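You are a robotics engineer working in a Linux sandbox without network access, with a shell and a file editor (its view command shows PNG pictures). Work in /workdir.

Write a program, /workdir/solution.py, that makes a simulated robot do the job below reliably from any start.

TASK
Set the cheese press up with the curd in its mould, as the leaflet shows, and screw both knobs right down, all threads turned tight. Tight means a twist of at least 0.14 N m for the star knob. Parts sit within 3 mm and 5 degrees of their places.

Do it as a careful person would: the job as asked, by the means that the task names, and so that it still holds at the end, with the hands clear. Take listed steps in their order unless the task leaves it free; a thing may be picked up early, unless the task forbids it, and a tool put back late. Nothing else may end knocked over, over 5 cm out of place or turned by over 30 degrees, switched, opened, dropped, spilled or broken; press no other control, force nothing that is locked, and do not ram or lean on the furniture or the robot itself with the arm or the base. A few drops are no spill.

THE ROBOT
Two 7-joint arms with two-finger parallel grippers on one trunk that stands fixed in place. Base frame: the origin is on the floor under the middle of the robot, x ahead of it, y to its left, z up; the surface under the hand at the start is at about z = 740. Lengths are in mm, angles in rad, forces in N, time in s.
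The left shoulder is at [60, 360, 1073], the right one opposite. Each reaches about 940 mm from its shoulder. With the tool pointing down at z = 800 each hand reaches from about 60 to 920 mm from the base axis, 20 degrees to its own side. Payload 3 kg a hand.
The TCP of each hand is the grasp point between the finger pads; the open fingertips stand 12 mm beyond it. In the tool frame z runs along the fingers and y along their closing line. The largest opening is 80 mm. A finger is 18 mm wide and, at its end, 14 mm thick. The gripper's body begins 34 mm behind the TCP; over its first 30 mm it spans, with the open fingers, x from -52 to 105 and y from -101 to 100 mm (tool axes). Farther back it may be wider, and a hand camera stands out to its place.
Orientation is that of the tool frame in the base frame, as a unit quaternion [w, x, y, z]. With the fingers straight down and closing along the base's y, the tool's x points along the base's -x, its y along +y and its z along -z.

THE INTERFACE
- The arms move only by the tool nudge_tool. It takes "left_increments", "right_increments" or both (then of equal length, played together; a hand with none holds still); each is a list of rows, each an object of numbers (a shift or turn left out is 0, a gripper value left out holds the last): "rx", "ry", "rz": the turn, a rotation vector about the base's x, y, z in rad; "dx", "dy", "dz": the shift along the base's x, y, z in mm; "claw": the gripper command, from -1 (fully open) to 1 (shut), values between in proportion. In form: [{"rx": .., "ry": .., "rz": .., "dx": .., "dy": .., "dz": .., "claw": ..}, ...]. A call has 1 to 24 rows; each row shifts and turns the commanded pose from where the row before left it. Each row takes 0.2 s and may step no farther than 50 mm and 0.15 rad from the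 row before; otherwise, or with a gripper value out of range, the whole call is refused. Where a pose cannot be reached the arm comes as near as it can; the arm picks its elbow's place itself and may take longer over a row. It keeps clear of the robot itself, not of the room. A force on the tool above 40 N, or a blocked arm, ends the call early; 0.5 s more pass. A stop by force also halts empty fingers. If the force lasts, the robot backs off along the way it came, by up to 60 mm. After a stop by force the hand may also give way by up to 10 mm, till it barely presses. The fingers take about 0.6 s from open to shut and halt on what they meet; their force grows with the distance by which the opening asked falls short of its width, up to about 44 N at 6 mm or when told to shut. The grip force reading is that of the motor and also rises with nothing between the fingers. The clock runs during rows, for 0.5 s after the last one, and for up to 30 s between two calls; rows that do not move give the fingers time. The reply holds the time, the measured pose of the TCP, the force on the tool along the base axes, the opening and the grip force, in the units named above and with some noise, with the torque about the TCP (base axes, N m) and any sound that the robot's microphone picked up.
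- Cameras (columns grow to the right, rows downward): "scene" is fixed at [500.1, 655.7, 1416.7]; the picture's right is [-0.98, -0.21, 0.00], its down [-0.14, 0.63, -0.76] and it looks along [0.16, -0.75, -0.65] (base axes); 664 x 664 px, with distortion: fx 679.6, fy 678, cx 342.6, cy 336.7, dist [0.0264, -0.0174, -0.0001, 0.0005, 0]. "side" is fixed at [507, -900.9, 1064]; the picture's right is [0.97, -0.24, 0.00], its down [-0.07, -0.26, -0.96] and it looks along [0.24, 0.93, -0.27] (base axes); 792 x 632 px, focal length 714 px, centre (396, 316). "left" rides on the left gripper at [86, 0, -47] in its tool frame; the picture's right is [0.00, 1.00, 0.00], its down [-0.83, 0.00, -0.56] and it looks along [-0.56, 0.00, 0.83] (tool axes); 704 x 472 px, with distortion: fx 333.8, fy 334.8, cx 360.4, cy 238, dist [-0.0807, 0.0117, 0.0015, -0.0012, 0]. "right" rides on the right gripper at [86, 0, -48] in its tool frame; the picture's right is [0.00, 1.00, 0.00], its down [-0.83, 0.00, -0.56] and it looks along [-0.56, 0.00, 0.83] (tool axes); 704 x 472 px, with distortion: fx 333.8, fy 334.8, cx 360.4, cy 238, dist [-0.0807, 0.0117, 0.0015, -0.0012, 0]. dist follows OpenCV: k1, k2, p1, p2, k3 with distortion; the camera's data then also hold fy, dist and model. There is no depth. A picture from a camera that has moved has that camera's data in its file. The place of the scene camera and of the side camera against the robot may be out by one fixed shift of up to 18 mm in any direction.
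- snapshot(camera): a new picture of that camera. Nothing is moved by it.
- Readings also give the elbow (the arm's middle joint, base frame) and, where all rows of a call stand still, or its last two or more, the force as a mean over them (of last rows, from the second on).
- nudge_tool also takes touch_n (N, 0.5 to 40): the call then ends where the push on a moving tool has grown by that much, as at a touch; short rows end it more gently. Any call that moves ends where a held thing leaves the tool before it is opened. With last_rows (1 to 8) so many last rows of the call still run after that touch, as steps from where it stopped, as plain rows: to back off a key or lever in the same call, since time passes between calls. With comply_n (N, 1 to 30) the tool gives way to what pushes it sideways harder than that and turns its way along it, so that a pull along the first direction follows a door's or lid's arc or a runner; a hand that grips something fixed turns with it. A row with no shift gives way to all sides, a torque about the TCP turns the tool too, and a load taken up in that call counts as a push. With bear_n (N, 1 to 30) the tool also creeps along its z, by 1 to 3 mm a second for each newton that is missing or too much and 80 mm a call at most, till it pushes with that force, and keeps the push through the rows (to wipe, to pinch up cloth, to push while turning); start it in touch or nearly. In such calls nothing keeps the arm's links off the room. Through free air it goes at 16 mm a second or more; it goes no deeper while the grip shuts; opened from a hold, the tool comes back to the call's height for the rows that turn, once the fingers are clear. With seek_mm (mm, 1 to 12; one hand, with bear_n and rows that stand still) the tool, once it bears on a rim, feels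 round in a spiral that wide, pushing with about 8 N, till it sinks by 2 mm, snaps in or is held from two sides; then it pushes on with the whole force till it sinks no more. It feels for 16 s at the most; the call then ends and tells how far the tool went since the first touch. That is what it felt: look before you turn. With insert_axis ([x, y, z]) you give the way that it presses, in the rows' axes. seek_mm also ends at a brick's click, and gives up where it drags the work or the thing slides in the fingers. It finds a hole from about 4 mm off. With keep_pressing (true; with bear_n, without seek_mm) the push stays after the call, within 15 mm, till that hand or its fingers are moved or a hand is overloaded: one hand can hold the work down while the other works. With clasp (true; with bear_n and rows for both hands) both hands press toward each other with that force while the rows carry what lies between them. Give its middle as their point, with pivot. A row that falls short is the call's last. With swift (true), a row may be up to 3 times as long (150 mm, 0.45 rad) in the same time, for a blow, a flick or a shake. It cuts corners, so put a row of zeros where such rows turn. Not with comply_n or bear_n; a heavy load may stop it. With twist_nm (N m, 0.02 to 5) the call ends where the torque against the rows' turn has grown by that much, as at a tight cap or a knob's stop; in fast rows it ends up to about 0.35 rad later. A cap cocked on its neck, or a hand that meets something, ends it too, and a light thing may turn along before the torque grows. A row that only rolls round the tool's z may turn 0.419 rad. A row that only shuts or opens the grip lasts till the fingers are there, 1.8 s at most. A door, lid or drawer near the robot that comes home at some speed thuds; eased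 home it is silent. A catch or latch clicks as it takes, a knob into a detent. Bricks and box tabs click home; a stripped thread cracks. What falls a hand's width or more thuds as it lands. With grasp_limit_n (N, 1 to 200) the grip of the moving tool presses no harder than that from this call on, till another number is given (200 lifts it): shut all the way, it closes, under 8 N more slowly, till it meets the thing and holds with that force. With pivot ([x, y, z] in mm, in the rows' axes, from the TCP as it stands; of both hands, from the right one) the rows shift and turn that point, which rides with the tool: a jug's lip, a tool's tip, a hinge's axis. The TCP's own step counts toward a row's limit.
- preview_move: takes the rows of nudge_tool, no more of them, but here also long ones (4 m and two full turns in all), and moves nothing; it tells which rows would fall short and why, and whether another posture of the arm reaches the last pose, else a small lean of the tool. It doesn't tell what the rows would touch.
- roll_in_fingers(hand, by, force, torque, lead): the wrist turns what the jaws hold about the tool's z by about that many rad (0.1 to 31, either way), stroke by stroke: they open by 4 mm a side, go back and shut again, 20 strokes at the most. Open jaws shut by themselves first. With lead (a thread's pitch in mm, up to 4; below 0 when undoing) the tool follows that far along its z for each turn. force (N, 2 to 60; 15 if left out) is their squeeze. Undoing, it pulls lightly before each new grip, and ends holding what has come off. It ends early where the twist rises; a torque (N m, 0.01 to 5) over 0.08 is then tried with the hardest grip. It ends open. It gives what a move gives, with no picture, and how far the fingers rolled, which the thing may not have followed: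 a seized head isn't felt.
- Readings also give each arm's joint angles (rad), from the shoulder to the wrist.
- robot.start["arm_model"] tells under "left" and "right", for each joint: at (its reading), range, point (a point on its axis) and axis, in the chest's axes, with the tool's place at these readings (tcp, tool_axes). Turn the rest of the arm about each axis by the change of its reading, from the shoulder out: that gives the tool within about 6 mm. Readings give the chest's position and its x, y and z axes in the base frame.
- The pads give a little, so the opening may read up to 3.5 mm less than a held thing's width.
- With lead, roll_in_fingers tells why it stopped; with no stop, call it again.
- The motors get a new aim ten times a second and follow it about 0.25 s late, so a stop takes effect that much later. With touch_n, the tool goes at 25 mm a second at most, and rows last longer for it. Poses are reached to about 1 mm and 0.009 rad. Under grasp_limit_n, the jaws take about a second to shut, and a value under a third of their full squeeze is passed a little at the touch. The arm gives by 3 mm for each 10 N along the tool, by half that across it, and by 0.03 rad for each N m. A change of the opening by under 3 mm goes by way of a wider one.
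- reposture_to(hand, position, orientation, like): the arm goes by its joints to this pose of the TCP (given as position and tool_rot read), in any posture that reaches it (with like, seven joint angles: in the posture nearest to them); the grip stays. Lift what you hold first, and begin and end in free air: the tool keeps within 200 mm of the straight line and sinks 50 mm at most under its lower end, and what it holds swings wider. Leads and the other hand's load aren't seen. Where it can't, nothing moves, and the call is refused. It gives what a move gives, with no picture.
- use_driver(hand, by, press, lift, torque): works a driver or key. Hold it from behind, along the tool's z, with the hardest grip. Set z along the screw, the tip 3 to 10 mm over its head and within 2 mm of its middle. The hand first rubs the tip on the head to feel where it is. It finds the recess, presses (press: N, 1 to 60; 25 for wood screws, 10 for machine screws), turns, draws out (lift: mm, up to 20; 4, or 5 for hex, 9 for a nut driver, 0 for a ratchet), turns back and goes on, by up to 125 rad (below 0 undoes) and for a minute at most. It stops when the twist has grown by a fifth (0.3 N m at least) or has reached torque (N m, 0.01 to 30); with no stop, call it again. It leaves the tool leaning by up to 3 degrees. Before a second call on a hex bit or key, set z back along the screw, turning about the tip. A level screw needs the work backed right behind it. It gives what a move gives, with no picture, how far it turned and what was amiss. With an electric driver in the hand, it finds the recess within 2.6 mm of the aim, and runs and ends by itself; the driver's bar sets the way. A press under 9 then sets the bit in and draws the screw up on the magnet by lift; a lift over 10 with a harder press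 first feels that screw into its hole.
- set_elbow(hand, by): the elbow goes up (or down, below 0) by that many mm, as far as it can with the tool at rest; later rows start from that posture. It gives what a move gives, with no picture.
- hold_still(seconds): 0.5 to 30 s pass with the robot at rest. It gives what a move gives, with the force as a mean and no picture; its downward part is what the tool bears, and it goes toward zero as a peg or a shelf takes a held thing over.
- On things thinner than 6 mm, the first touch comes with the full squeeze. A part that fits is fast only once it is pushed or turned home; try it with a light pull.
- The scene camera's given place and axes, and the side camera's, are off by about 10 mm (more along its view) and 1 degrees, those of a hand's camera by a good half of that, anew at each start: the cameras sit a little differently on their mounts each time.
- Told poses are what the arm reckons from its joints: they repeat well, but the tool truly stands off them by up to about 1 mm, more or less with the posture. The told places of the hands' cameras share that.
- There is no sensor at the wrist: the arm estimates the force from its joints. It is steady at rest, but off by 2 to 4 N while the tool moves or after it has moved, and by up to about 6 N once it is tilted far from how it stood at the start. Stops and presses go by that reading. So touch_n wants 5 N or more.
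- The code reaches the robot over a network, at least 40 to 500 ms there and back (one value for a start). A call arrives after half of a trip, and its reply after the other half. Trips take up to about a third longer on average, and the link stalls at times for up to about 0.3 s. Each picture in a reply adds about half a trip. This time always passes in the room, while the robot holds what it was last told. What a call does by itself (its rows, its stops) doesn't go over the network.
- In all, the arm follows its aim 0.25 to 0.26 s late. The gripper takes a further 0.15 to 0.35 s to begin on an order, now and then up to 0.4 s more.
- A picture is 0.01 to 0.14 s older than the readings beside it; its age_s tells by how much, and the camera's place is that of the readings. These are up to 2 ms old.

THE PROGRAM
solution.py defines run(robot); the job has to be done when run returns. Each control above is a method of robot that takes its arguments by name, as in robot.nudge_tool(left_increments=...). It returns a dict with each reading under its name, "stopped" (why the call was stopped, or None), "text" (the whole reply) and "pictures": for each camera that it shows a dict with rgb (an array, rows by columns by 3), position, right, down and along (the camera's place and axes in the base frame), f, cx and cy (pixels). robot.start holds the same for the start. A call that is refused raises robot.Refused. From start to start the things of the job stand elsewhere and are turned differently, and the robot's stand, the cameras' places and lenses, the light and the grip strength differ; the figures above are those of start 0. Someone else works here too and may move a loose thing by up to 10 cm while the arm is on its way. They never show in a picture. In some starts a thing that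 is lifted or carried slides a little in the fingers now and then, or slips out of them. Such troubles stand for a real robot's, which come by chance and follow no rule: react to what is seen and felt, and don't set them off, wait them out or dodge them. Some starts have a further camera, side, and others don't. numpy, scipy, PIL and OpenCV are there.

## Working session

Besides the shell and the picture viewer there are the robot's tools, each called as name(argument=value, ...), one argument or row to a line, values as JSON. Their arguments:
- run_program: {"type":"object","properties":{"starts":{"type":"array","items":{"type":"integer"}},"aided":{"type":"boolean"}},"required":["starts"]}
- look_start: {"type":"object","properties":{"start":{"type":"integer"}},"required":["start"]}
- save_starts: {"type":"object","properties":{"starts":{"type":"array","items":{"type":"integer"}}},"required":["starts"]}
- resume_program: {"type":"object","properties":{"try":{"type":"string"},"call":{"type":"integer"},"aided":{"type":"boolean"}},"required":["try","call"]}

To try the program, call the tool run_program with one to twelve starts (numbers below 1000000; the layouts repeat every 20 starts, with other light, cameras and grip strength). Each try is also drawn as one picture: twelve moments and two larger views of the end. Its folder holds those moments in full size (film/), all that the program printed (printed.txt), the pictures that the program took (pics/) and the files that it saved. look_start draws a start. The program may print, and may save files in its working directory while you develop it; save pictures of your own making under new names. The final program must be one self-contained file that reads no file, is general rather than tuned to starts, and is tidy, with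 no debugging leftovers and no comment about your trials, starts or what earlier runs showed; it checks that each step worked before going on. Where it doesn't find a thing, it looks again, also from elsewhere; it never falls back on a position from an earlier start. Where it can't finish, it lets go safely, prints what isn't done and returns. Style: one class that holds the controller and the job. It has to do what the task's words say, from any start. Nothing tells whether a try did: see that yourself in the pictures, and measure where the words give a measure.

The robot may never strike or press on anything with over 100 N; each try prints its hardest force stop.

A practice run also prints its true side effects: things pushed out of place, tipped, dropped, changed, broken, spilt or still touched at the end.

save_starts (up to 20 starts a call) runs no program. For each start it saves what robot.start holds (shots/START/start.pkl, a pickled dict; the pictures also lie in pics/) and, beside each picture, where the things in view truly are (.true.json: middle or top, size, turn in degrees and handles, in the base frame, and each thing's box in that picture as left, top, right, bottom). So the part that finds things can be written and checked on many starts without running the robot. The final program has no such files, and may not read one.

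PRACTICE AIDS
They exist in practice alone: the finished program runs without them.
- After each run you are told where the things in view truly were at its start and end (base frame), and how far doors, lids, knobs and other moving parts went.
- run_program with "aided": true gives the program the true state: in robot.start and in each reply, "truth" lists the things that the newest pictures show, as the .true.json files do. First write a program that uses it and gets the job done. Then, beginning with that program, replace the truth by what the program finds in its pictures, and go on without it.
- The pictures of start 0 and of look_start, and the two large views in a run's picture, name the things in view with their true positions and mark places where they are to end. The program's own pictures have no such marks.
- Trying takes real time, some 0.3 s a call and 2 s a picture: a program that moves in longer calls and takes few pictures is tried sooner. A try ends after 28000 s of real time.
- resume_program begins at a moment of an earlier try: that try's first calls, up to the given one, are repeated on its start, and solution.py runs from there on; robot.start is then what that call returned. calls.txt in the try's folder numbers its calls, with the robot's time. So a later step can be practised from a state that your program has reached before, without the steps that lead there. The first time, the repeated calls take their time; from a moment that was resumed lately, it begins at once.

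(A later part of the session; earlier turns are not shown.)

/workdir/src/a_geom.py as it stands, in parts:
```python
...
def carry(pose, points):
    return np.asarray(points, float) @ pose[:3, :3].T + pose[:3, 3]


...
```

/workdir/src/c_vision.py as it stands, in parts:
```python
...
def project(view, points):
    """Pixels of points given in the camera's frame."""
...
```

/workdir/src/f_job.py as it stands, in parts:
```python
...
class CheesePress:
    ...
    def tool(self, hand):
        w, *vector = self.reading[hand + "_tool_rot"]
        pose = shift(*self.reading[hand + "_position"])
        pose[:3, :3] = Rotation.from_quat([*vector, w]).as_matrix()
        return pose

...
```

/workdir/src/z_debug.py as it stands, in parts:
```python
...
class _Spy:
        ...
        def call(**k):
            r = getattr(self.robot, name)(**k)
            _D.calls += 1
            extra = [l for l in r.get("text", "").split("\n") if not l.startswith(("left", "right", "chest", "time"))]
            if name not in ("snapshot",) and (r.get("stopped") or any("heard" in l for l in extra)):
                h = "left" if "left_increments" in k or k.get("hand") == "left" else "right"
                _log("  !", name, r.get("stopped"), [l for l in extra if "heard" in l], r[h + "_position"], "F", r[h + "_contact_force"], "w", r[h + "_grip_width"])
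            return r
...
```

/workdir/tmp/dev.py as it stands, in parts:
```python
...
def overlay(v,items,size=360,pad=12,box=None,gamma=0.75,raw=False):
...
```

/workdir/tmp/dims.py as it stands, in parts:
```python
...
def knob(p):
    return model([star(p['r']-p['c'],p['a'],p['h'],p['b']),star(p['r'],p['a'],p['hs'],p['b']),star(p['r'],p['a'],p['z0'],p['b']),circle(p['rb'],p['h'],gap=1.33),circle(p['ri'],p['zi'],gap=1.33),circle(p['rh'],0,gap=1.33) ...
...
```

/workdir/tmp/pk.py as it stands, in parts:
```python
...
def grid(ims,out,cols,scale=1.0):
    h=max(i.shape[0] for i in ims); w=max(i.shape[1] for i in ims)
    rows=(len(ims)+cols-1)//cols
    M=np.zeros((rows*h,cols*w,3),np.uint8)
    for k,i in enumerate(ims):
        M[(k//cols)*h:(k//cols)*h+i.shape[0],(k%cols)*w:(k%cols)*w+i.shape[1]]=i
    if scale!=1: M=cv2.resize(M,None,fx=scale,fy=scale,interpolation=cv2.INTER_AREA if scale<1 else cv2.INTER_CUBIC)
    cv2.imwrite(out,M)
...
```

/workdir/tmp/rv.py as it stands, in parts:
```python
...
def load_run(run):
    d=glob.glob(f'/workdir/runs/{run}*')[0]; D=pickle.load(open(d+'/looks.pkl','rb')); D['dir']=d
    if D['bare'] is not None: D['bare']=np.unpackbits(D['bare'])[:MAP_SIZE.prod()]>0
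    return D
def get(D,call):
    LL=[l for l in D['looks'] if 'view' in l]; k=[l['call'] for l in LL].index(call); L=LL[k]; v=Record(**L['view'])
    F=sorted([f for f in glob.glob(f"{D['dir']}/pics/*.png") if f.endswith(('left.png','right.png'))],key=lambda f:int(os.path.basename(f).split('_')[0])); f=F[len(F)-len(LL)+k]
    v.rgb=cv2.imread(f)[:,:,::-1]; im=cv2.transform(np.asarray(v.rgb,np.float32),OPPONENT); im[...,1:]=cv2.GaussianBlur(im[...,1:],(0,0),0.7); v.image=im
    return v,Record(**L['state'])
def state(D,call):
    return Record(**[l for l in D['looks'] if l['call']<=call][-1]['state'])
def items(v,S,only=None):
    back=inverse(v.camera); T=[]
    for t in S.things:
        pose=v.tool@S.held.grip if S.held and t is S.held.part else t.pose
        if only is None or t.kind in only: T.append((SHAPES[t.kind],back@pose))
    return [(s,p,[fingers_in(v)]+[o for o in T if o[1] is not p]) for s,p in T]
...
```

```bash
cd /workdir; sed -n '/== curd/,$p' runs/009_start0/log.txt | grep -v "fit_standing base n[12]" | cut -c1-220 | awk '!/fit_held/ || /\[ *-?[1-9]/ || !/ 0\.[678]/' | head -230
```

```text
[137] == curd 0 t=258.1 cpu=27
[137]     plan_move curd left cost 1.8 lean -0 open 74 spot None
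[143]     sure curd [676.  320.1 747.5] h-0.0 t0.0 0.71 0.48 True
[146]     sure curd [676.1 320.2 747.1] h-0.0 t0.0 0.68 0.39 True
[149]     shut w 50.2 g 1.7
[152]     fit_held curd 0.64 [-0.63 -0.1   0.26][ 0.2  0.1 -0. ]
[152]   insert
[158]     fit_held curd 0.76 [ 0.03 -0.02 -0.03][ 0. -0. -0.]
[158]     fit_standing mould n1 0.75 [-0.06  0.02  0.34][ 0.1  0.  -0. ]
[162]     fit_held curd 0.76 [-0.03 -0.01  0.03][ 0.  0. -0.]
[162]     fit_standing mould n2 0.75 [-0.06  0.09  0.01][0. 0. 0.]
[165]     let go [ 0.5  0.1 56.8] h-140.0 t0.2 F [-0.4, -1.4, -0.2]
[169]     fit_standing curd n1 0.76 [-0.95  0.69 -0.41][ 0.3  0.2 -0. ]
[169] == follower 0 t=312.4 cpu=28
[169]     plan_move follower left cost 0.3 lean -0 open 36 spot None
[174]     sure follower [567.5 176.3 740.3] h-0.0 t0.0 0.87 0.40 True
[177]     sure follower [567.5 176.3 740.4] h-0.0 t0.1 0.84 0.41 True
[180]     shut w 14.5 g 43.9
[183]     fit_held follower 0.80 [-0.25  0.04  0.64][0.  0.5 0. ]
[183]   insert
[186]     fit_held follower 0.82 [-0.16 -0.    0.05][-0.1 -0.1  0. ]
[186]     fit_standing mould n1 0.65 [-0.05 -0.06  0.05][ 0.  0. -0.]
[190]     fit_held follower 0.82 [ 0.05 -0.04  0.01][ 0.1  0.1 -0. ]
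[190]     fit_standing mould n2 0.66 [-0.04  0.07  0.08][ 0.  0. -0.]
[194]     fit_held follower 0.82 [ 0.07  0.05 -0.08][-0.1 -0.   0. ]
[194]     fit_standing base n3 0.82 [ 0.13 -0.05  0.05][ 0.   0.1 -0. ]
[194]     fit_standing mould n3 0.66 [ 0.    0.02 -0.12][-0. -0.  0.]
[197]     let go [ 0.5 -0.1 79.8] h-120.2 t0.4 F [0.2, -1.4, 1.1]
[201]     fit_standing follower n1 0.80 [-1.08  1.19  1.13][ 0.2  0.3 -0. ]
[201] == pusher 0 t=361.7 cpu=29
[201]     plan_move pusher left cost 2.2 lean -6 open 55.6 spot None
[206]     sure pusher [796.6  57.1 740. ] h0.0 t0.1 0.71 0.32 True
[209]     sure pusher [796.7  56.9 739.6] h0.0 t0.1 0.70 0.30 True
[212]     shut w 34.5 g 43.8
[215]     fit_held pusher 0.75 [-0.24 -0.15  0.29][ 0.4  0.  -0. ]
[215]   insert
[220]     fit_held pusher 0.81 [ 0.09  0.06 -0.07][-0.1 -0.   0. ]
[220]     fit_standing follower n1 0.83 [ 0.04  0.15 -0.04][ 0.  0. -0.]
[224]     fit_held pusher 0.78 [ 0.15  0.03 -0.12][-0.  -0.1  0. ]
[224]     fit_standing follower n2 0.77 [ 0.32 -0.37 -0.59][ 0.  0. -0.]
[227]     let go [ 1.   0.3 84.4] h-79.6 t0.5 F [-0.4, 0.4, -0.3]
[231]     fit_standing pusher n1 0.85 [-0.33  0.44  0.25][-0.1  0.   0. ]
[231] == oak bar 0 t=406.8 cpu=30
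[231]     plan_move oak bar right cost 9.5 lean -18 open 70 spot [570. 300. 740.] h75.0 t0.0
[239]     sure oak bar [ 922.3 -324.4  745.3] h5.4 t3.3 0.71 0.61 True
[242]     sure oak bar [ 922.3 -324.4  745.5] h5.4 t3.2 0.70 0.53 True
[245]     shut w 39.5 g 44.2
[248]     fit_held oak bar 0.65 [-0.43 -0.25  0.05][0.  0.1 0.3]
[253]     fit_held oak bar 0.67 [-0.01 -0.02 -0.01][-0.4  0.   0.1]
[254]     let go [318.6  32.9   0. ] h-14.6 t0.3 F [-1.5, -1.0, -3.0]
[256] == oak bar 0 t=459.4 cpu=31
[256]     plan_move oak bar left cost 2.2 lean 9 open 70 spot None
[263]     sure oak bar [569.8 298.6 739. ] h75.4 t0.3 0.86 0.20 True
[266]     sure oak bar [569.9 298.6 739.2] h75.4 t0.2 0.81 0.18 True
[269]     shut w 39.5 g 44.0
[272]     fit_held oak bar 0.70 [0.34 0.04 0.1 ][0.3 0.2 0. ]
[272]   insert
[278]     fit_held oak bar 0.73 [-0.03 -0.01  0.16][-0.2  0.2 -0. ]
[278]     fit_rod_tops 0.73 [ 0.18 -0.12 -0.3 ][-0. -0. -0.]
[282]     fit_held oak bar 0.71 [0.   0.07 0.05][-0.2  0.1 -0.1]
[282]     fit_rod_tops 0.76 [ 0.25 -0.22 -0.08][-0. -0. -0.]
[286]     fit_held oak bar 0.73 [ 0.02 -0.03  0.02][ 0.2 -0.   0. ]
[286]     fit_standing base n3 0.82 [-0.25  0.21  0.09][0.1 0.1 0. ]
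[286]     fit_rod_tops 0.76 [ 0.25 -0.21 -0.09][-0. -0. -0.]
[289]     let go [  0.6  -0.4 146.2] h-179.9 t0.2 F [-0.1, 0.0, -1.1]
[293]     fit_standing oak bar n1 0.89 [ 0.45 -0.1   0.99][-0.1  0.1 -0.1]
[293] == spring -80.0 t=527.5 cpu=33
[293]     plan_move spring right cost 0.9 lean -0 open 35.6 spot None
[300]     sure spring [ 564.8 -230.6  741. ] h0.0 t0.0 0.75 0.42 True
[303]     sure spring [ 564.9 -230.5  740.5] h0.0 t0.2 0.72 0.40 True
[306]     shut w 15.0 g 44.5
[309]     fit_held spring 0.63 [-2.08 -0.05  0.04][ 0.2 -3.5  0. ]
[309]   insert
[314]     fit_held spring 0.68 [-0.42  0.36 -0.08][-0.5 -1.6 -0. ]
[314]     fit_rod_tops 0.71 [-0.37  0.01  0.14][-0. -0. -0.]
[318]     fit_held spring 0.65 [-0.05 -0.04  0.1 ][-0.1  0.6 -0. ]
[318]     fit_rod_tops 0.69 [-0.77  0.1   0.57][-0. -0. -0.]
[321]     let go [-79.8  -0.2 149.4] h-120.1 t0.4 F [4.3, 1.3, 0.4]
[325]     fit_standing spring n1 0.74 [-1.81 -0.12  2.42][-0.1 -2.2 -0. ]
[325] == spring 80.0 t=583.7 cpu=33
[325]     plan_move spring right cost 1.2 lean 6 open 35.6 spot None
[331]     sure spring [ 836.9 -439.6  742.2] h-0.0 t0.2 0.79 0.41 True
[334]     sure spring [ 836.7 -439.8  741.5] h-0.0 t0.2 0.70 0.44 True
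[337]     shut w 15.0 g 44.1
[340]     fit_held spring 0.69 [ 1.03  0.03 -1.22][ 0.7 -2.1  0.1]
[340]   insert
[346]     fit_held spring 0.65 [-0.14  0.09  0.56][-0.4  1.8 -0. ]
[346]     fit_rod_tops 0.70 [-0.11  0.01 -0.04][0. 0. 0.]
[350]     fit_held spring 0.67 [ 0.05 -0.02 -0.07][ 0.2 -0.2  0. ]
[350]     fit_rod_tops 0.73 [-0.28 -0.06  0.05][-0. -0.  0.]
[353]     let go [ 79.6   0.8 149.1] h150.2 t0.1 F [-2.7, -2.8, -1.6]
[357]     fit_standing spring n1 0.76 [0.29 0.21 2.06][ 0.5 -1.1  0. ]
[357] == red bar 0 t=639.8 cpu=34
[357]     plan_move red bar right cost 0.1 lean -0 open 54 spot None
[362]     sure red bar [ 784.8 -314.5  747.9] h-90.0 t0.0 0.89 0.35 True
[365]     sure red bar [ 784.9 -314.4  747.7] h-90.0 t0.0 0.87 0.30 True
[368]     shut w 23.5 g 44.0
[371]     fit_held red bar 0.85 [-0.31  0.02  0.02][0.1 0.1 0.1]
[371]   insert
[376]     fit_held red bar 0.83 [0.06 0.04 0.46][-0.   0.4 -0. ]
[376]     fit_rod_tops 0.74 [ 0.6   0.25 -0.44][-0.  -0.  -0.4]
[380]     fit_held red bar 0.89 [-0.01 -0.01  0.02][-0.2  0.   0. ]
[380]     fit_rod_tops 0.75 [-0.21  0.17 -0.04][-0.  0.  0.]
[384]     fit_held red bar 0.88 [-0.04  0.06 -0.2 ][-0.  -0.2 -0. ]
[384]     fit_standing base n3 0.85 [ 0.05 -0.14  0.07][-0. -0.  0.]
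[384]     fit_rod_tops 0.75 [-0.05  0.14 -0.07][-0.  0. -0.]
[387]     let go [  0.2  -0.3 166.5] h-179.9 t0.3 F [-1.2, 0.1, -2.5]
[391]     fit_standing red bar n1 0.84 [0.71 0.06 1.65][-0.1 -0.3  0. ]
[391] == collar -80.0 t=695.0 cpu=35
[391]     plan_move collar right cost 0.3 lean 6 open 42 spot None
[396]     sure collar [ 671.7 -202.5  747.6] h-0.0 t0.0 0.84 0.40 True
[399]     sure collar [ 671.7 -202.6  747.8] h-0.0 t0.0 0.81 0.36 True
[402]     shut w 20.8 g 44.0
[405]     fit_held collar 0.79 [-0.32 -0.01  0.4 ][ 0.2 -0.1  0. ]
[405]   insert
[410]     fit_held collar 0.87 [-0.2   0.09  0.14][-0.3  0.1 -0. ]
[410]     fit_rod_tops 0.66 [-0.01  0.37  0.48][-0.  0. -0.]
[414]     fit_held collar 0.82 [-0.02 -0.07 -0.03][ 0.4 -0.3  0. ]
[414]     fit_rod_tops 0.63 [0.07 0.44 0.31][-0. -0.  0.]
[417]     let go [-79.5   0.  177.9] h-170.1 t0.3 F [-0.2, -1.7, -2.5]
[421]     fit_standing collar n1 0.81 [0.12 0.35 0.59][0.2 0.2 0. ]
[421] == collar 80.0 t=741.0 cpu=36
[421]     plan_move collar right cost 0.1 lean -0 open 42 spot None
[426]     sure collar [ 718.4 -262.3  747.3] h0.0 t0.1 0.79 0.28 True
[429]     sure collar [ 718.2 -262.5  747.8] h0.0 t0.2 0.79 0.28 True
[432]     shut w 20.2 g 43.6
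[435]     fit_held collar 0.89 [-0.06  0.01 -0.34][ 0.1  0.2 -0. ]
[435]   insert
[440]     fit_held collar 0.91 [-0.16 -0.01  0.06][-0.1 -0.3  0. ]
[440]     fit_rod_tops 0.71 [-0.31 -0.2   0.4 ][0. 0. 0.]
[444]     fit_held collar 0.92 [ 0.01 -0.02 -0.01][ 0.1 -0.1 -0. ]
[444]     fit_rod_tops 0.66 [ 0.16  0.05 -0.16][ 0.  0. -0.]
[447]     let go [ 79.9   0.1 179.3] h-99.7 t0.3 F [-1.7, -0.1, -1.4]
[451]     fit_standing collar n1 0.79 [-0.02  0.25  0.77][ 0.2 -0.   0. ]
[451] == knob -80.0 t=786.8 cpu=37
[451]     plan_move knob right cost 1.7 lean 6 open 54 spot None
[456]     sure knob [ 569.8 -176.1  739.3] h-12.8 t0.0 0.74 0.29 True
[459]     sure knob [ 569.8 -175.8  740.1] h-12.8 t0.2 0.73 0.30 True
[462]     shut w 34.0 g 44.1
[465]     fit_held knob 0.76 [-0.41 -0.01  0.28][-0.  -0.1 -0.1]
[465]   insert
[470]     fit_held knob 0.76 [0.05 0.06 0.02][-0.   0.1  0. ]
[470]     fit_rod_tops 0.59 [0.   0.35 0.1 ][-0.  0.  0.]
[474]     fit_held knob 0.77 [ 0.02 -0.   -0.01][0. 0. 0.]
[474]     fit_rod_tops 0.52 [0.07 0.51 0.05][0. 0. 0.]
[477]    stroke 119.99999999999999 239.99999999999997
[478]       turned 0.33 [601.9, -98.0, 953.3] F [0.3, -0.1, 4.0] T [-0.06, 0.19, 0.01] w 34.0 44.2 None
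[482]     shut w 34.8 g 11.9
[482]       shut   0.33 [602.4, -98.7, 954.5] F [-1.6, -2.3, -2.8] T [0.31, -0.18, 0.01] w 34.8 11.9 None
[483]       turned 1.00 [601.9, -97.8, 953.3] F [-3.8, 3.7, -0.5] T [0.01, 0.09, -0.08] w 34.8 12.3 None
[487]     shut w 34.8 g 12.3
[487]       shut   1.00 [602.4, -98.6, 953.0] F [1.2, -2.1, -2.7] T [0.14, 0.05, -0.05] w 34.8 12.3 None
[488]       turned 1.67 [601.8, -98.0, 952.1] F [-4.2, -1.5, -1.5] T [0.21, -0.09, 0.01] w 34.8 12.5 None
[492]     shut w 34.8 g 12.8
[492]       shut   1.67 [602.7, -98.9, 951.7] F [-0.1, -1.7, -1.8] T [0.13, 0.02, -0.01] w 34.8 12.8 None
[493]       turned 2.34 [601.9, -97.5, 950.8] F [-1.1, 1.0, -1.4] T [-0.03, 0.0, -0.11] w 34.8 13.4 None
[497]     shut w 34.8 g 13.0
[497]       shut   2.34 [602.5, -99.1, 950.9] F [-1.9, -2.3, -2.2] T [0.41, 0.0, -0.08] w 34.8 13.0 None
[498]       turned 3.00 [601.9, -97.7, 949.9] F [-1.2, -4.8, 1.3] T [0.22, 0.09, -0.22] w 34.8 12.8 None
[502]     shut w 34.8 g 12.7
[502]       shut   3.00 [602.6, -98.7, 950.4] F [-0.6, 0.3, -3.2] T [-0.05, -0.09, -0.09] w 34.8 12.7 None
[503]       turned 3.67 [602.1, -98.0, 949.5] F [-1.6, 0.3, -2.0] T [0.04, -0.1, -0.21] w 34.8 12.1 None
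[507]     shut w 34.8 g 12.1
[507]       shut   3.67 [602.0, -99.0, 948.3] F [-1.4, -1.3, -1.8] T [0.18, -0.22, -0.07] w 34.8 12.1 None
[508]       turned 4.34 [601.8, -98.3, 947.5] F [-2.4, -5.3, -1.4] T [0.22, -0.14, -0.05] w 34.5 12.8 None
[512]     shut w 34.8 g 12.9
[512]       shut   4.34 [602.9, -99.2, 948.2] F [-2.0, -3.9, -2.3] T [0.09, -0.04, -0.08] w 34.8 12.9 None
[513]       turned 5.01 [602.0, -97.3, 947.2] F [-2.7, -4.3, -2.0] T [0.14, -0.09, -0.07] w 34.8 12.1 None
[517]     shut w 34.8 g 12.7
[517]       shut   5.01 [603.0, -99.1, 947.1] F [-1.6, -3.6, -2.6] T [0.01, -0.16, -0.08] w 34.8 12.7 None
[518]       turned 5.67 [601.9, -97.3, 946.5] F [1.6, -1.9, -3.0] T [-0.06, -0.06, -0.15] w 34.8 12.0 None
[522]     shut w 34.5 g 12.2
[522]       shut   5.67 [602.6, -98.8, 945.7] F [-0.3, -0.2, -1.9] T [-0.08, 0.05, -0.13] w 34.5 12.2 None
[523]   ! nudge_tool stopped in row 11 (right hand): the torque grew by the amount asked; the commanded pose is now the measured one [] [601.4, -98.5, 945.1] F [-2.4, -3.1, -2.3] w 33.8
[523]       turned 6.12 [601.4, -98.5, 945.1] F [-2.4, -3.1, -2.3] T [0.35, 0.31, -0.36] w 33.8 11.7 stopped in row 11 (right hand): the torque grew by the amount asked; the commanded pose is now the measured one
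[527]     shut w 33.5 g 12.8
[527]       shut   6.12 [601.9, -98.4, 945.2] F [-0.9, -0.1, -0.5] T [0.04, -0.15, -0.2] w 33.5 12.8 None
[528]   ! nudge_tool stopped in row 3 (right hand): the torque grew by the amount asked; the commanded pose is now the measured one [] [602.0, -98.3, 945.3] F [-2.1, 1.2, -1.8] w 34.5
[528]       turned 7.16 [602.0, -98.3, 945.3] F [-2.1, 1.2, -1.8] T [0.13, -0.19, -0.13] w 34.5 16.5 stopped in row 3 (right hand): the torque grew by the amount asked; the commanded pose is now the measured one
[532]     shut w 34.8 g 11.9
[532]       shut   7.16 [601.4, -98.5, 944.0] F [-5.0, -1.8, -1.0] T [0.11, -0.17, -0.18] w 34.8 11.9 None
[533]   ! nudge_tool stopped in row 3 (right hand): the torque grew by the amount asked; the commanded pose is now the measured one [] [601.9, -96.3, 943.9] F [-0.8, 0.6, 0.2] w 33.8
[533]       turned 8.21 [601.9, -96.3, 943.9] F [-0.8, 0.6, 0.2] T [0.09, 0.13, -0.02] w 33.8 12.7 stopped in row 3 (right hand): the torque grew by the amount asked; the commanded pose is now the measured one
[537]     shut w 34.5 g 12.5
[537]       shut   8.21 [601.2, -98.4, 943.3] F [-5.1, -2.5, -0.6] T [0.14, -0.11, -0.1] w 34.5 12.5 None
[538]   ! nudge_tool stopped in row 3 (right hand): the torque grew by the amount asked; the commanded pose is now the measured one [] [602.1, -96.2, 943.2] F [-1.8, -0.4, -2.6] w 34.2
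[538]       turned 9.29 [602.1, -96.2, 943.2] F [-1.8, -0.4, -2.6] T [0.2, -0.19, 0.03] w 34.2 14.0 stopped in row 3 (right hand): the torque grew by the amount asked; the commanded pose is now the measured one
[542]     shut w 34.5 g 12.5
[542]       shut   9.29 [601.2, -98.6, 940.2] F [-4.3, -1.6, -2.8] T [0.04, 0.03, 0.02] w 34.5 12.5 None
[543]   ! nudge_tool stopped in row 2 (right hand): the torque grew by the amount asked; the commanded pose is now the measured one [] [601.3, -98.7, 940.1] F [-3.3, -0.6, -1.8] w 34.5
[543]       turned 10.29 [601.3, -98.7, 940.1] F [-3.3, -0.6, -1.8] T [0.12, -0.02, 0.06] w 34.5 12.3 stopped in row 2 (right hand): the torque grew by the amount asked; the commanded pose is now the measured one
[543]     let go [-80.   -0.  181.6] h-0.0 t0.0 F [-3.3, -0.6, -1.8]
[547]     fit_standing knob n1 0.25 [-0.38  1.97 -1.19][-0.8 -0.4  1.5]
[547] == knob 80.0 t=980.6 cpu=38
[547]     plan_move knob right cost 0.4 lean 6 open 54 spot None
[548]   short right [-10.24 174.79 142.  ][   8.5    4.2 -107.4] goal [ 610.14 -274.09  832.9 ] stretch [462.8] roll [-0.15] q [-0.705, 1.724, 1.876, 1.915, -1.58, 1.82, -3.641]
[551]   short right [-11.94 173.89 141.4 ][   8.2    3.7 -106.9] goal [ 610.14 -274.09  832.9 ] stretch [462.8] roll [-0.15] q [-0.707, 1.717, 1.873, 1.918, -1.576, 1.822, -3.648]
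[553]     sure knob [ 608.1 -269.   740. ] h-37.8 t1.6 0.22 0.86 False
[553]   search knob
[556]   short right [-55.99 -66.74 -44.91][ -9.7  -8.4 -62.5] goal [ 653.99  -33.36 1019.21] stretch [654.41] roll [0.74] q [-0.707, 1.717, 1.873, 1.918, -1.574, 1.822, -3.646]
[560]   short right [-58.22  91.44 -44.91][  -5.4  -13.5 -116.6] goal [ 656.22 -191.54 1019.21] stretch [617.06] roll [-0.27] q [-0.707, 1.717, 1.873, 1.918, -1.574, 1.822, -3.646]
[563]   short right [-211.7   199.9    -8.25][ -1.   -1.9 -82.7] goal [ 809.7  -300.    982.55] stretch [700.77] roll [0.08] q [-0.707, 1.717, 1.873, 1.918, -1.574, 1.822, -3.646]
[566]   short right [-70.12 359.9  -44.91][ -8.4 -10.3 -82.4] goal [ 668.12 -460.   1019.21] stretch [616.41] roll [-0.14] q [-0.707, 1.717, 1.873, 1.918, -1.574, 1.822, -3.646]
[568]     sure knob [ 951.4 -221.7  742.3] h-23.7 t0.1 0.34 0.75 False
[571]   short right [107.4 439.  -65.7][  4.1   3.6 -82.6] goal [ 490. -540. 1040.] stretch [416.27] roll [-0.4] q [-0.71, 1.719, 1.873, 1.922, -1.574, 1.822, -3.646]
[584]     sure knob [ 930.2 -155.5  740.3] h-25.1 t0.4 0.32 0.49 False
[584] PRINT Setback: the knob is nowhere to be seen
[584] == knob 80.0 t=1033.3 cpu=44
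[584]     plan_move knob right cost 0.4 lean 6 open 54 spot None
[586]   short right [-13.94 172.69 141.6 ][   8.2    3.7 -106.9] goal [ 610.14 -274.09  832.9 ] stretch [462.8] roll [-0.15] q [-0.714, 1.714, 1.871, 1.927, -1.569, 1.819, -3.644]
[589]   short right [-14.74 172.49 140.3 ][   8.2    3.7 -106.9] goal [ 610.14 -274.09  832.9 ] stretch [462.8] roll [-0.15] q [-0.716, 1.714, 1.868, 1.929, -1.569, 1.817, -3.643]
[591]     sure knob [ 611.3 -267.9  740.3] h-44.9 t1.6 0.21 0.77 False
[591]   search knob
[594]   short right [-58.59 -68.04 -45.91][-10.   -8.8 -62.5] goal [ 653.99  -33.36 1019.21] stretch [654.41] roll [0.74] q [-0.714, 1.709, 1.866, 1.927, -1.571, 1.82, -3.641]
[598]   short right [-62.42  88.74 -44.61][  -5.5  -14.1 -116.6] goal [ 656.22 -191.54 1019.21] stretch [617.06] roll [-0.27] q [-0.719, 1.709, 1.868, 1.936, -1.567, 1.822, -3.639]
[601]   short right [-215.9   197.3    -7.85][ -1.2  -2.4 -82.7] goal [ 809.7  -300.    982.55] stretch [700.77] roll [0.08] q [-0.714, 1.723, 1.878, 1.936, -1.578, 1.836, -3.639]
[604]   short right [-74.32 357.3  -44.61][ -8.7 -10.8 -82.4] goal [ 668.12 -460.   1019.21] stretch [616.41] roll [-0.14] q [-0.714, 1.723, 1.876, 1.936, -1.578, 1.834, -3.639]
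[606]     sure knob [ 951.5 -221.3  742.4] h-23.3 t0.2 0.33 0.76 False
[609]   short right [102.8 436.1 -64.4][  3.8   3.3 -82.6] goal [ 490. -540. 1040.] stretch [416.27] roll [-0.4] q [-0.717, 1.723, 1.878, 1.939, -1.576, 1.836, -3.639]
[622]     sure knob [ 930.1 -155.8  740.7] h-26.1 t0.4 0.31 0.49 False
[622] PRINT Setback: the knob is nowhere to be seen
[622] == knob 80.0 t=1094.0 cpu=51
[622]     plan_move knob right cost 0.4 lean 6 open 54 spot None
[624]   short right [-17.64 170.09 142.5 ][   7.9    3.2 -106.9] goal [ 610.14 -274.09  832.9 ] stretch [462.8] roll [-0.15] q [-0.721, 1.717, 1.874, 1.941, -1.573, 1.831, -3.637]
[627]   short right [-18.54 170.19 141.6 ][   7.9    3.3 -106.5] goal [ 610.14 -274.09  832.9 ] stretch [462.8] roll [-0.15] q [-0.723, 1.716, 1.873, 1.943, -1.569, 1.829, -3.646]
[629]     sure knob [ 607.2 -266.7  739.9] h-34.6 t1.6 0.20 0.78 False
[629]   search knob
[632]   short right [-63.39 -69.94 -44.41][-10.1  -9.  -62. ] goal [ 653.99  -33.36 1019.21] stretch [654.41] roll [0.74] q [-0.731, 1.682, 1.852, 1.944, -1.545, 1.799, -3.643]
[636]   short right [-66.72  88.04 -44.51][  -5.5  -14.2 -116.1] goal [ 656.22 -191.54 1019.21] stretch [617.06] roll [-0.27] q [-0.724, 1.717, 1.873, 1.95, -1.569, 1.831, -3.641]
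[639]   short right [-220.3   196.5    -7.35][ -1.2  -2.4 -82.2] goal [ 809.7  -300.    982.55] stretch [700.77] roll [0.08] q [-0.724, 1.716, 1.873, 1.95, -1.569, 1.831, -3.641]
```

```bash
cd /workdir
grep -v "fit_standing base" runs/009_start5/log.txt | sed -n '20,200p' | cut -c1-200 | grep -v "fit_held" | head -40; echo; tail -32 runs/009_start10/log.txt | cut -c1-250; echo; sed -n '/== spring 80/,$p' runs/009_start7/log.txt | cut -c1-200 | head -40
```

```text
[27] == tray 0 t=39.1 cpu=22
[27]     plan_move tray left cost 1.6 lean -0 open 17 spot None
[34]     sure tray [812.6 226.1 748.7] h-0.4 t0.0 0.80 0.68 True
[37]     sure tray [812.6 226.1 748.8] h-0.4 t0.0 0.44 0.50 True
[40]     shut w 0.0 g 16.2
[40] PRINT Setback: the fingers missed the tray
[40]   search tray
[54]     sure tray [760.  187.4 748.6] h1.1 t0.1 0.80 0.70 True
[54] == tray 0 t=100.8 cpu=24
[54]     plan_move tray left cost 1.6 lean -0 open 17 spot None
[59]     sure tray [760.1 187.7 748.7] h1.0 t0.0 0.81 0.69 True
[62]     sure tray [760.2 187.6 748.9] h0.9 t0.1 0.74 0.69 True
[65]     shut w 2.9 g 20.5
[68]   insert
[82]     let go [-0.1  0.2 23.9] h-0.3 t0.3 F [-0.3, 0.1, -0.6]
[86]     fit_standing tray n1 0.84 [-0.37  0.12 -0.11][-0.  -0.1 -0.2]
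[86] == mould 0 t=146.9 cpu=25
[86]     plan_move mould left cost 6.6 lean -12 open 80 spot None
[91]     sure mould [843.5  92.1 748.3] h-0.0 t0.1 0.78 0.62 True
[94]     sure mould [843.5  92.3 748.3] h0.0 t0.1 0.71 0.63 True
[97]     shut w 63.1 g 20.6
[100]   insert
[103]     fit_standing tray n1 0.88 [0.42 0.2  0.06][-0.   0.  -0.1]
[107]     fit_standing tray n2 0.83 [-0.32 -0.09  0.25][-0.   0.  -0.1]
[111]     fit_standing tray n3 0.81 [-0.08  0.02 -0.01][0.  0.1 0. ]
[114]     let go [-0.   0.2 30.7] h-30.1 t0.4 F [0.4, 0.3, 0.3]
[118]     fit_standing mould n1 0.66 [0.68 0.06 0.15][-0.1 -0.2 -0. ]
[118] == curd 0 t=187.8 cpu=26
[118]     plan_move curd left cost 2.8 lean 6 open 74 spot None
[123]     sure curd [659.9 234.3 748.1] h-0.0 t0.0 0.71 0.52 True
[126]     sure curd [659.9 234.4 748. ] h-0.0 t0.0 0.68 0.47 True
[129]     shut w 51.1 g 1.8
[132]   insert
[132] PRINT Setback: the curd can't be fitted the way it is held
[132] == curd 0 t=206.8 cpu=26
[132]   insert
[132] PRINT Setback: the curd can't be fitted the way it is held
[132] == curd 0 t=206.8 cpu=27
[132]   insert
[132] PRINT Setback: the curd can't be fitted the way it is held

[27]     collar [ 696.9 -242.4  758.3] h0.1 t4.0 0.47 0.20
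[27]     knob [ 784.5 -266.5  750. ] h10.1 t0.1 0.41 0.39
[27]     knob [ 648.6 -225.4  748.2] h0.6 t0.1 0.36 0.30
[27]     left [-0.28 -3.15 -0.49][ 0.3 -0.8 -0.3]
[27]     right [ 2.01 -1.53 12.64][-0.1  0.1  0.2]
[27] == tray 0 t=45.3 cpu=43
[27]     plan_move tray left cost 9.9 lean -15 open 17 spot [770.  320.  747.7] h150.0 t0.0
[34]     sure tray [890.3 367.1 747.4] h-151.3 t7.1 0.72 0.66 True
[37]     sure tray [890.3 367.1 747.4] h-150.9 t7.1 0.70 0.64 True
[40]     shut w 2.5 g 29.1
[43]     fit_held tray 0.73 [-2.98 -0.86  1.73][ 1.  -0.4  1.2]
[47]     fit_held tray 0.68 [ 0.41 -1.31  6.05][ 3.1 -2.1 -6.4]
[48]     let go [299.1  12.1   9.4] h61.1 t0.3 F [-1.6, -0.4, 2.9]
[50] == tray 0 t=114.3 cpu=44
[50]     plan_move tray left cost 1.6 lean -0 open 17 spot None
[55]     sure tray [774.5 319.4 748.8] h151.9 t0.1 0.72 0.71 True
[58]     sure tray [774.6 319.4 748.9] h152.0 t0.1 0.68 0.70 True
[60]   ! nudge_tool stopped in row 4 (left hand): the force on the tool changed by as much as was asked; the commanded pose now lies on the row's line, as far along as the tool got [] [750.9, 274.5, 770.3] F [-2.5, 2.6, -0.2] w 17.2
[60] PRINT Setback: the left hand met something: stopped in row 4 (left hand): the force on the tool changed by as much as was asked; the commanded pose now lies on the row's line, as far along as the tool got
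[60] == tray 0 t=129.0 cpu=45
[60]     plan_move tray left cost 1.6 lean -0 open 17 spot None
[65]     sure tray [775.2 319.3 749.1] h151.9 t0.1 0.70 0.71 True
[68]     sure tray [775.3 319.5 749.1] h151.9 t0.1 0.67 0.71 True
[70]   ! nudge_tool stopped in row 4 (left hand): the force on the tool changed by as much as was asked; the commanded pose now lies on the row's line, as far along as the tool got [] [752.3, 275.0, 770.3] F [-0.8, 0.2, 0.2] w 17.2
[70] PRINT Setback: the left hand met something: stopped in row 4 (left hand): the force on the tool changed by as much as was asked; the commanded pose now lies on the row's line, as far along as the tool got
[70] == tray 0 t=141.6 cpu=45
[70]     plan_move tray left cost 1.6 lean -0 open 17 spot None
[75]     sure tray [776.3 319.3 748.8] h153.7 t0.1 0.70 0.71 True
[78]     sure tray [776.3 319.2 748.8] h151.8 t0.1 0.70 0.70 True
[80]   ! nudge_tool stopped in row 4 (left hand): the force on the tool changed by as much as was asked; the commanded pose now lies on the row's line, as far along as the tool got [] [753.3, 274.5, 770.2] F [-0.4, 1.1, -0.1] w 17.2
[80] PRINT Setback: the left hand met something: stopped in row 4 (left hand): the force on the tool changed by as much as was asked; the commanded pose now lies on the row's line, as far along as the tool got
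[80] end t 153.9 cpu 45.802912248

[280] == spring 80.0 t=454.1 cpu=29
[280]     plan_move spring right cost 3.1 lean -18 open 35.6 spot None
[287]     sure spring [ 672.9 -377.4  741.7] h0.0 t0.0 0.76 0.28 True
[290]     sure spring [ 672.9 -377.4  741.7] h0.0 t0.1 0.72 0.30 True
[293]     shut w 15.1 g 42.9
[296]     fit_held spring 0.62 [ 2.47 -0.07  1.35][ 0.  15.9 -0. ]
[296]   insert
[301]     fit_held spring 0.58 [ 0.5  -0.15 -0.19][ 0.2  0.1 -0.1]
[301]     fit_standing base n1 0.74 [0.47 0.16 0.69][-0.1  0.1 -0.3]
[301]     fit_rod_tops 0.71 [-0.09 -0.17  0.63][-0. -0. -0.]
[305]     fit_held spring 0.56 [-0.57  0.15  0.36][ 0.  0. -0.]
[305]     fit_standing base n2 0.66 [-0.16 -0.78  0.06][-0.1  0.1 -0.2]
[305]     fit_rod_tops 0.67 [0.08 0.09 0.45][-0. -0.  0.]
[308]   ! nudge_tool stopped in row 4 (right hand): the force on the tool changed by as much as was asked; the commanded pose now lies on the row's line, as far along as the tool got [] [802.8, -30.9,
[311]     fit_held spring 0.57 [ 0.   -0.03  0.02][-0.3 -0.1  0.2]
[311]     fit_standing base n3 0.63 [-0.05  0.19 -0.57][-0.2  0.1  0.1]
[311]     fit_rod_tops 0.65 [0.08 0.03 0.4 ][-0. -0.  0.]
[314]   ! nudge_tool stopped in row 4 (right hand): the force on the tool changed by as much as was asked; the commanded pose now lies on the row's line, as far along as the tool got [] [802.7, -30.7,
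[317]     fit_held spring 0.57 [ 0.23 -0.1  -0.19][ 0.4  0.  -0.3]
[317]     fit_standing base n3 0.58 [ 0.15  1.03 -0.87][-0.1  0.2  0.2]
[317]     fit_rod_tops 0.65 [ 0.81  1.08 -0.14][-0. -0.  0.]
[319]   ! nudge_tool stopped in row 5 (right hand): the force on the tool changed by as much as was asked; the commanded pose now lies on the row's line, as far along as the tool got [] [804.8, -28.5,
[322]     fit_held spring 0.53 [-0.15  0.08  0.16][-0.2  0.1  0.1]
[322]     fit_standing base n3 0.55 [-0.79 -1.05  0.11][-0.1  0.1 -0. ]
[322]     fit_rod_tops 0.67 [ 0.72  1.   -0.13][-0. -0.  0.]
[322] PRINT Setback: the spring does not go in
[322] == spring 80.0 t=511.7 cpu=31
[322]   insert
[327]     fit_held spring 0.57 [-2.56  0.41  0.35][-0.3 -0.5  0.2]
[327]     fit_standing base n1 0.68 [-0.83 -1.83  0.46][-0.1  0.1 -0.2]
[327]     fit_rod_tops 0.73 [ 0.   -0.34  0.82][-0. -0. -0.]
[331]     fit_held spring 0.64 [-4.16  0.01 -0.82][-0.  -1.7  0. ]
[331]     fit_standing base n2 0.61 [ 0.02 -0.16 -0.51][-0.1  0.1 -0.1]
[331]     fit_rod_tops 0.68 [0.27 0.6  0.07][-0. -0.  0.]
[333]   ! nudge_tool stopped in row 5 (right hand): the force on the tool changed by as much as was asked; the commanded pose now lies on the row's line, as far along as the tool got [] [802.6, -34.7,
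[336]     fit_held spring 0.67 [-0.15  0.06  0.05][-0.3  0.   0.2]
[336]     fit_standing base n3 0.55 [ 0.01  0.35 -0.5 ][-0.1 -0.   0.3]
[336]     fit_rod_tops 0.64 [-0.13  0.2   0.16][ 0. -0. -0.]
[338]   ! nudge_tool stopped in row 5 (right hand): the force on the tool changed by as much as was asked; the commanded pose now lies on the row's line, as far along as the tool got [] [802.6, -34.6,
[341]     fit_held spring 0.65 [-0.05  0.04  0.05][ 0.2 -0.  -0.1]
```

```bash
cd /workdir && cp runs/009_start0/looks.pkl /tmp/x.pkl; python3 tmp/rv.py 009_start0 547r 474 318 325
```

```text
(no output)
```

View /workdir/tmp/m1.png

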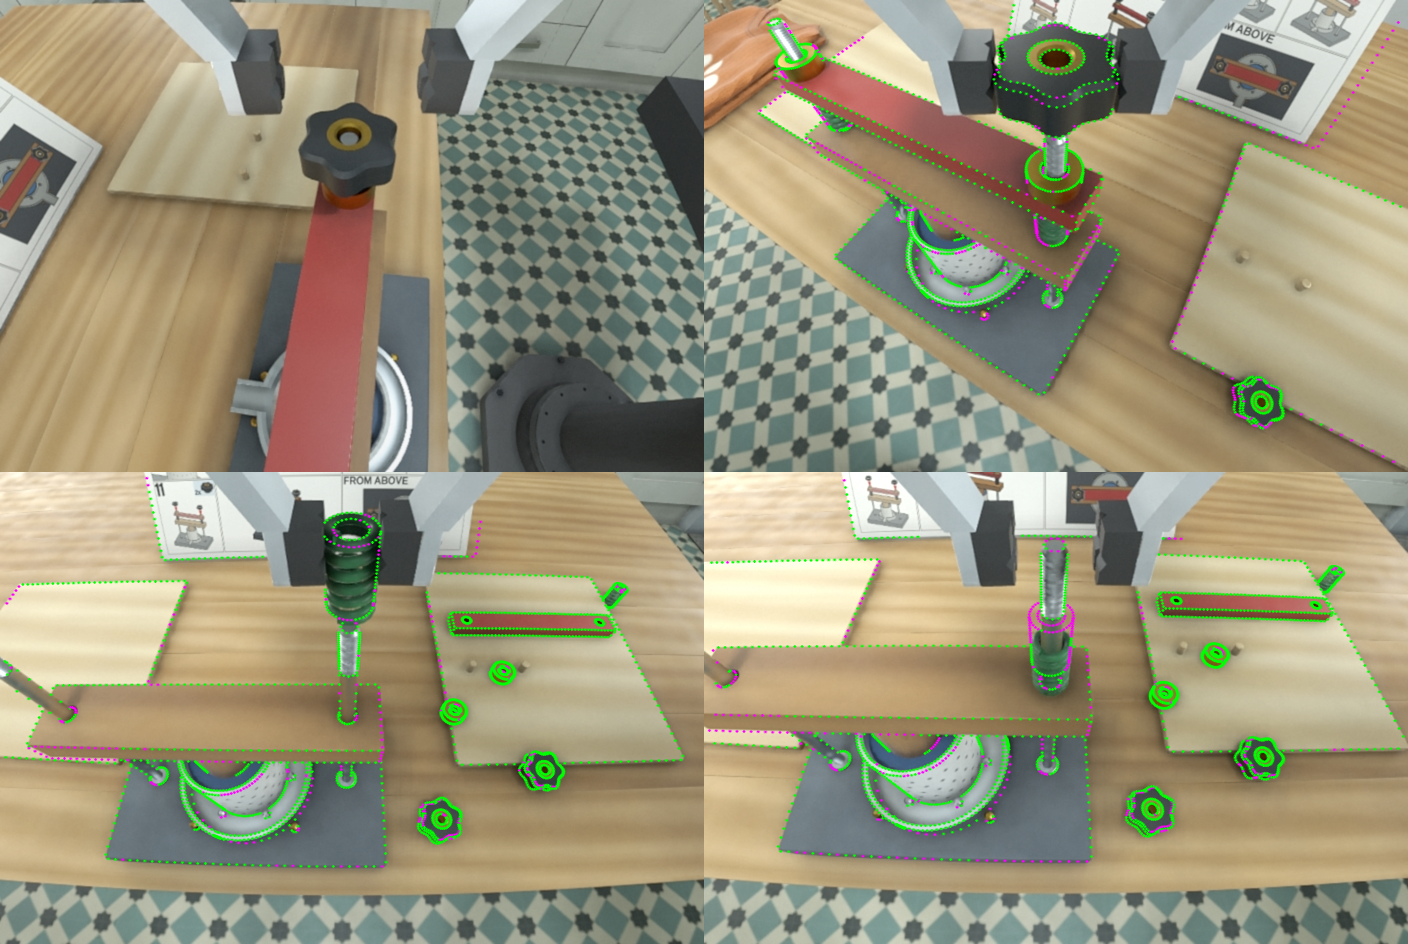

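```bash
cd /workdir && cat > tmp/z.py <<'EOF'
from rv import *
# z.py run kind size call...
D=load_run(sys.argv[1]); kind=sys.argv[2]; size=int(sys.argv[3]); ims=[];raws=[]
for a in sys.argv[4:]:
    v,S=get(D,int(a)); S2=state(D,int(a))
    its=items(v,S,[kind])
    if S.held and S.held.part.kind==kind: its=[i for i in its if np.allclose(i[1],inverse(v.camera)@v.tool@S.held.grip)]
    else: its=sorted(its,key=lambda i:np.linalg.norm(i[1][:3,3]))[:1]
    ims.append(overlay(v,its,size,pad=25)); raws.append(overlay(v,its,size,pad=25,raw=True))
grid(raws+ims,'tmp/m1.png',len(ims))
EOF
python3 tmp/z.py 009_start7 spring 350 290 296 305 336; cp tmp/m1.png tmp/m2.png; python3 tmp/z.py 009_start10 tray 470 43 47 58
```

```text
(no output)
```

View /workdir/tmp/m2.png

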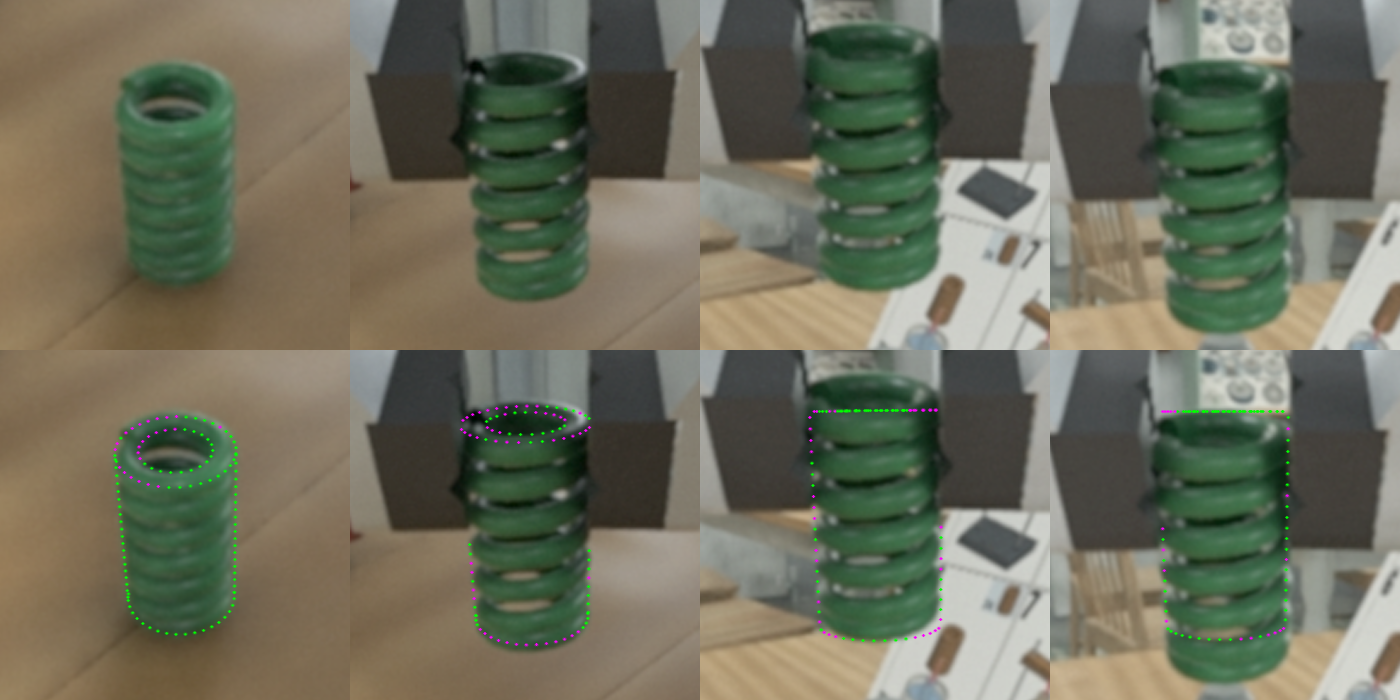

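View /workdir/tmp/m1.png

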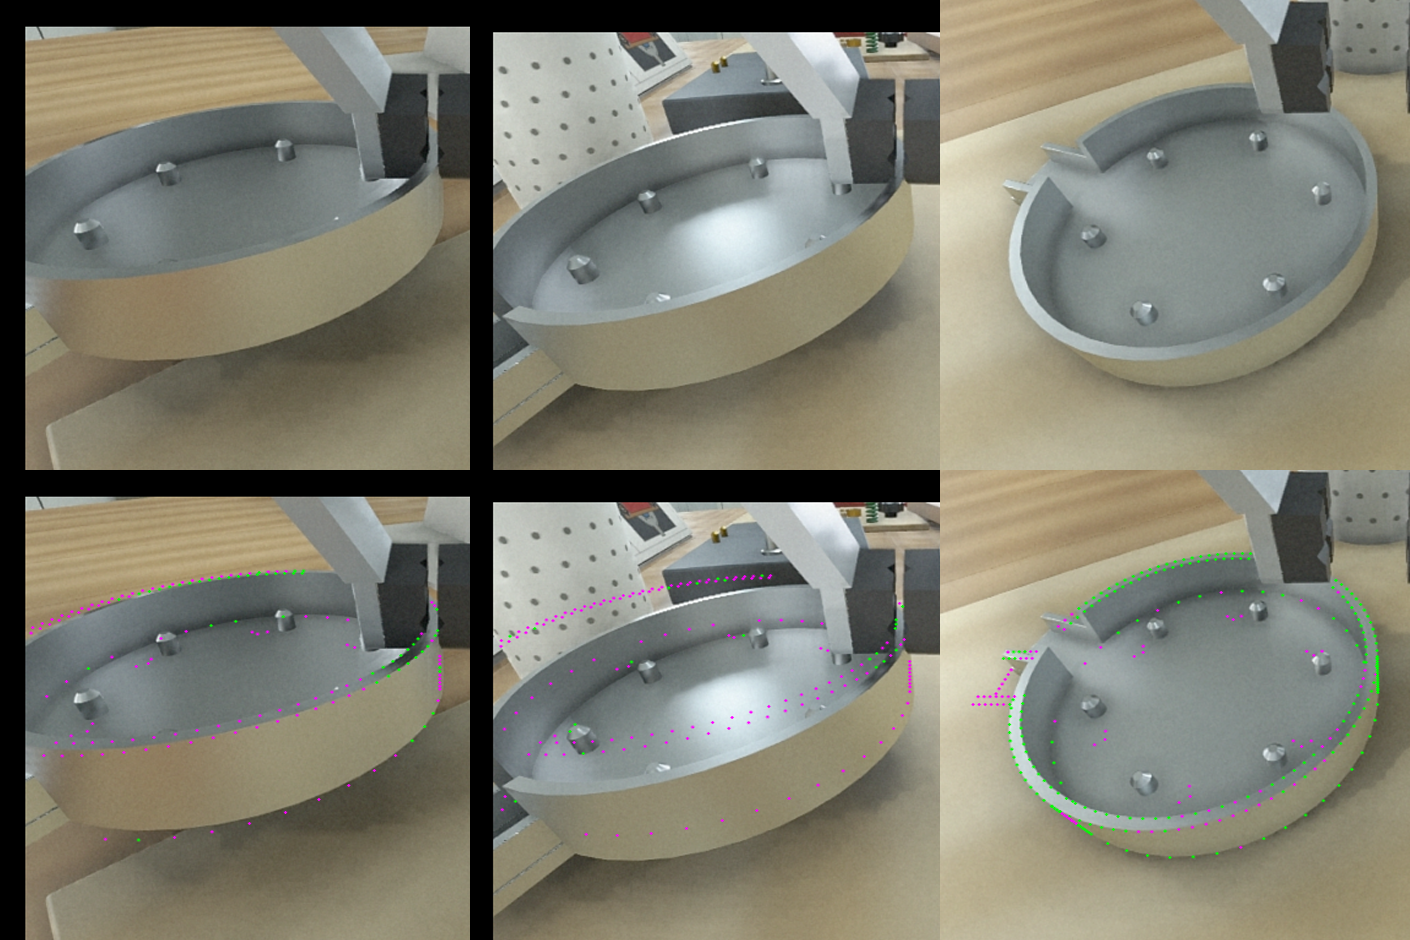

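```bash
cd /workdir && grep -h "fit_held spring" runs/009_start7/log.txt | head -3; cat > tmp/spr.py <<'EOF'
from rv import *
ims=[]
for run,calls in (('009_start0',(309,318,340,350)),('009_start7',(301,331))):
    D=load_run(run)
    for c in calls:
        v,S=get(D,c); p=project(v,carry(inverse(v.camera)@v.tool,[0,0,12])); ims.append(overlay(v,[],480,box=(p[0],p[1],135),gamma=0.55,raw=True))
grid(ims,'tmp/m1.png',3)
EOF
python3 tmp/spr.py
```

```text
[264]     fit_held spring 0.75 [-0.31 -0.04  0.47][0.1 0.3 0. ]
[269]     fit_held spring 0.74 [ 0.26 -0.02 -0.17][ 0.1  0.2 -0. ]
[273]     fit_held spring 0.73 [-0.19  0.03  0.14][-0.1  0.2  0. ]
```

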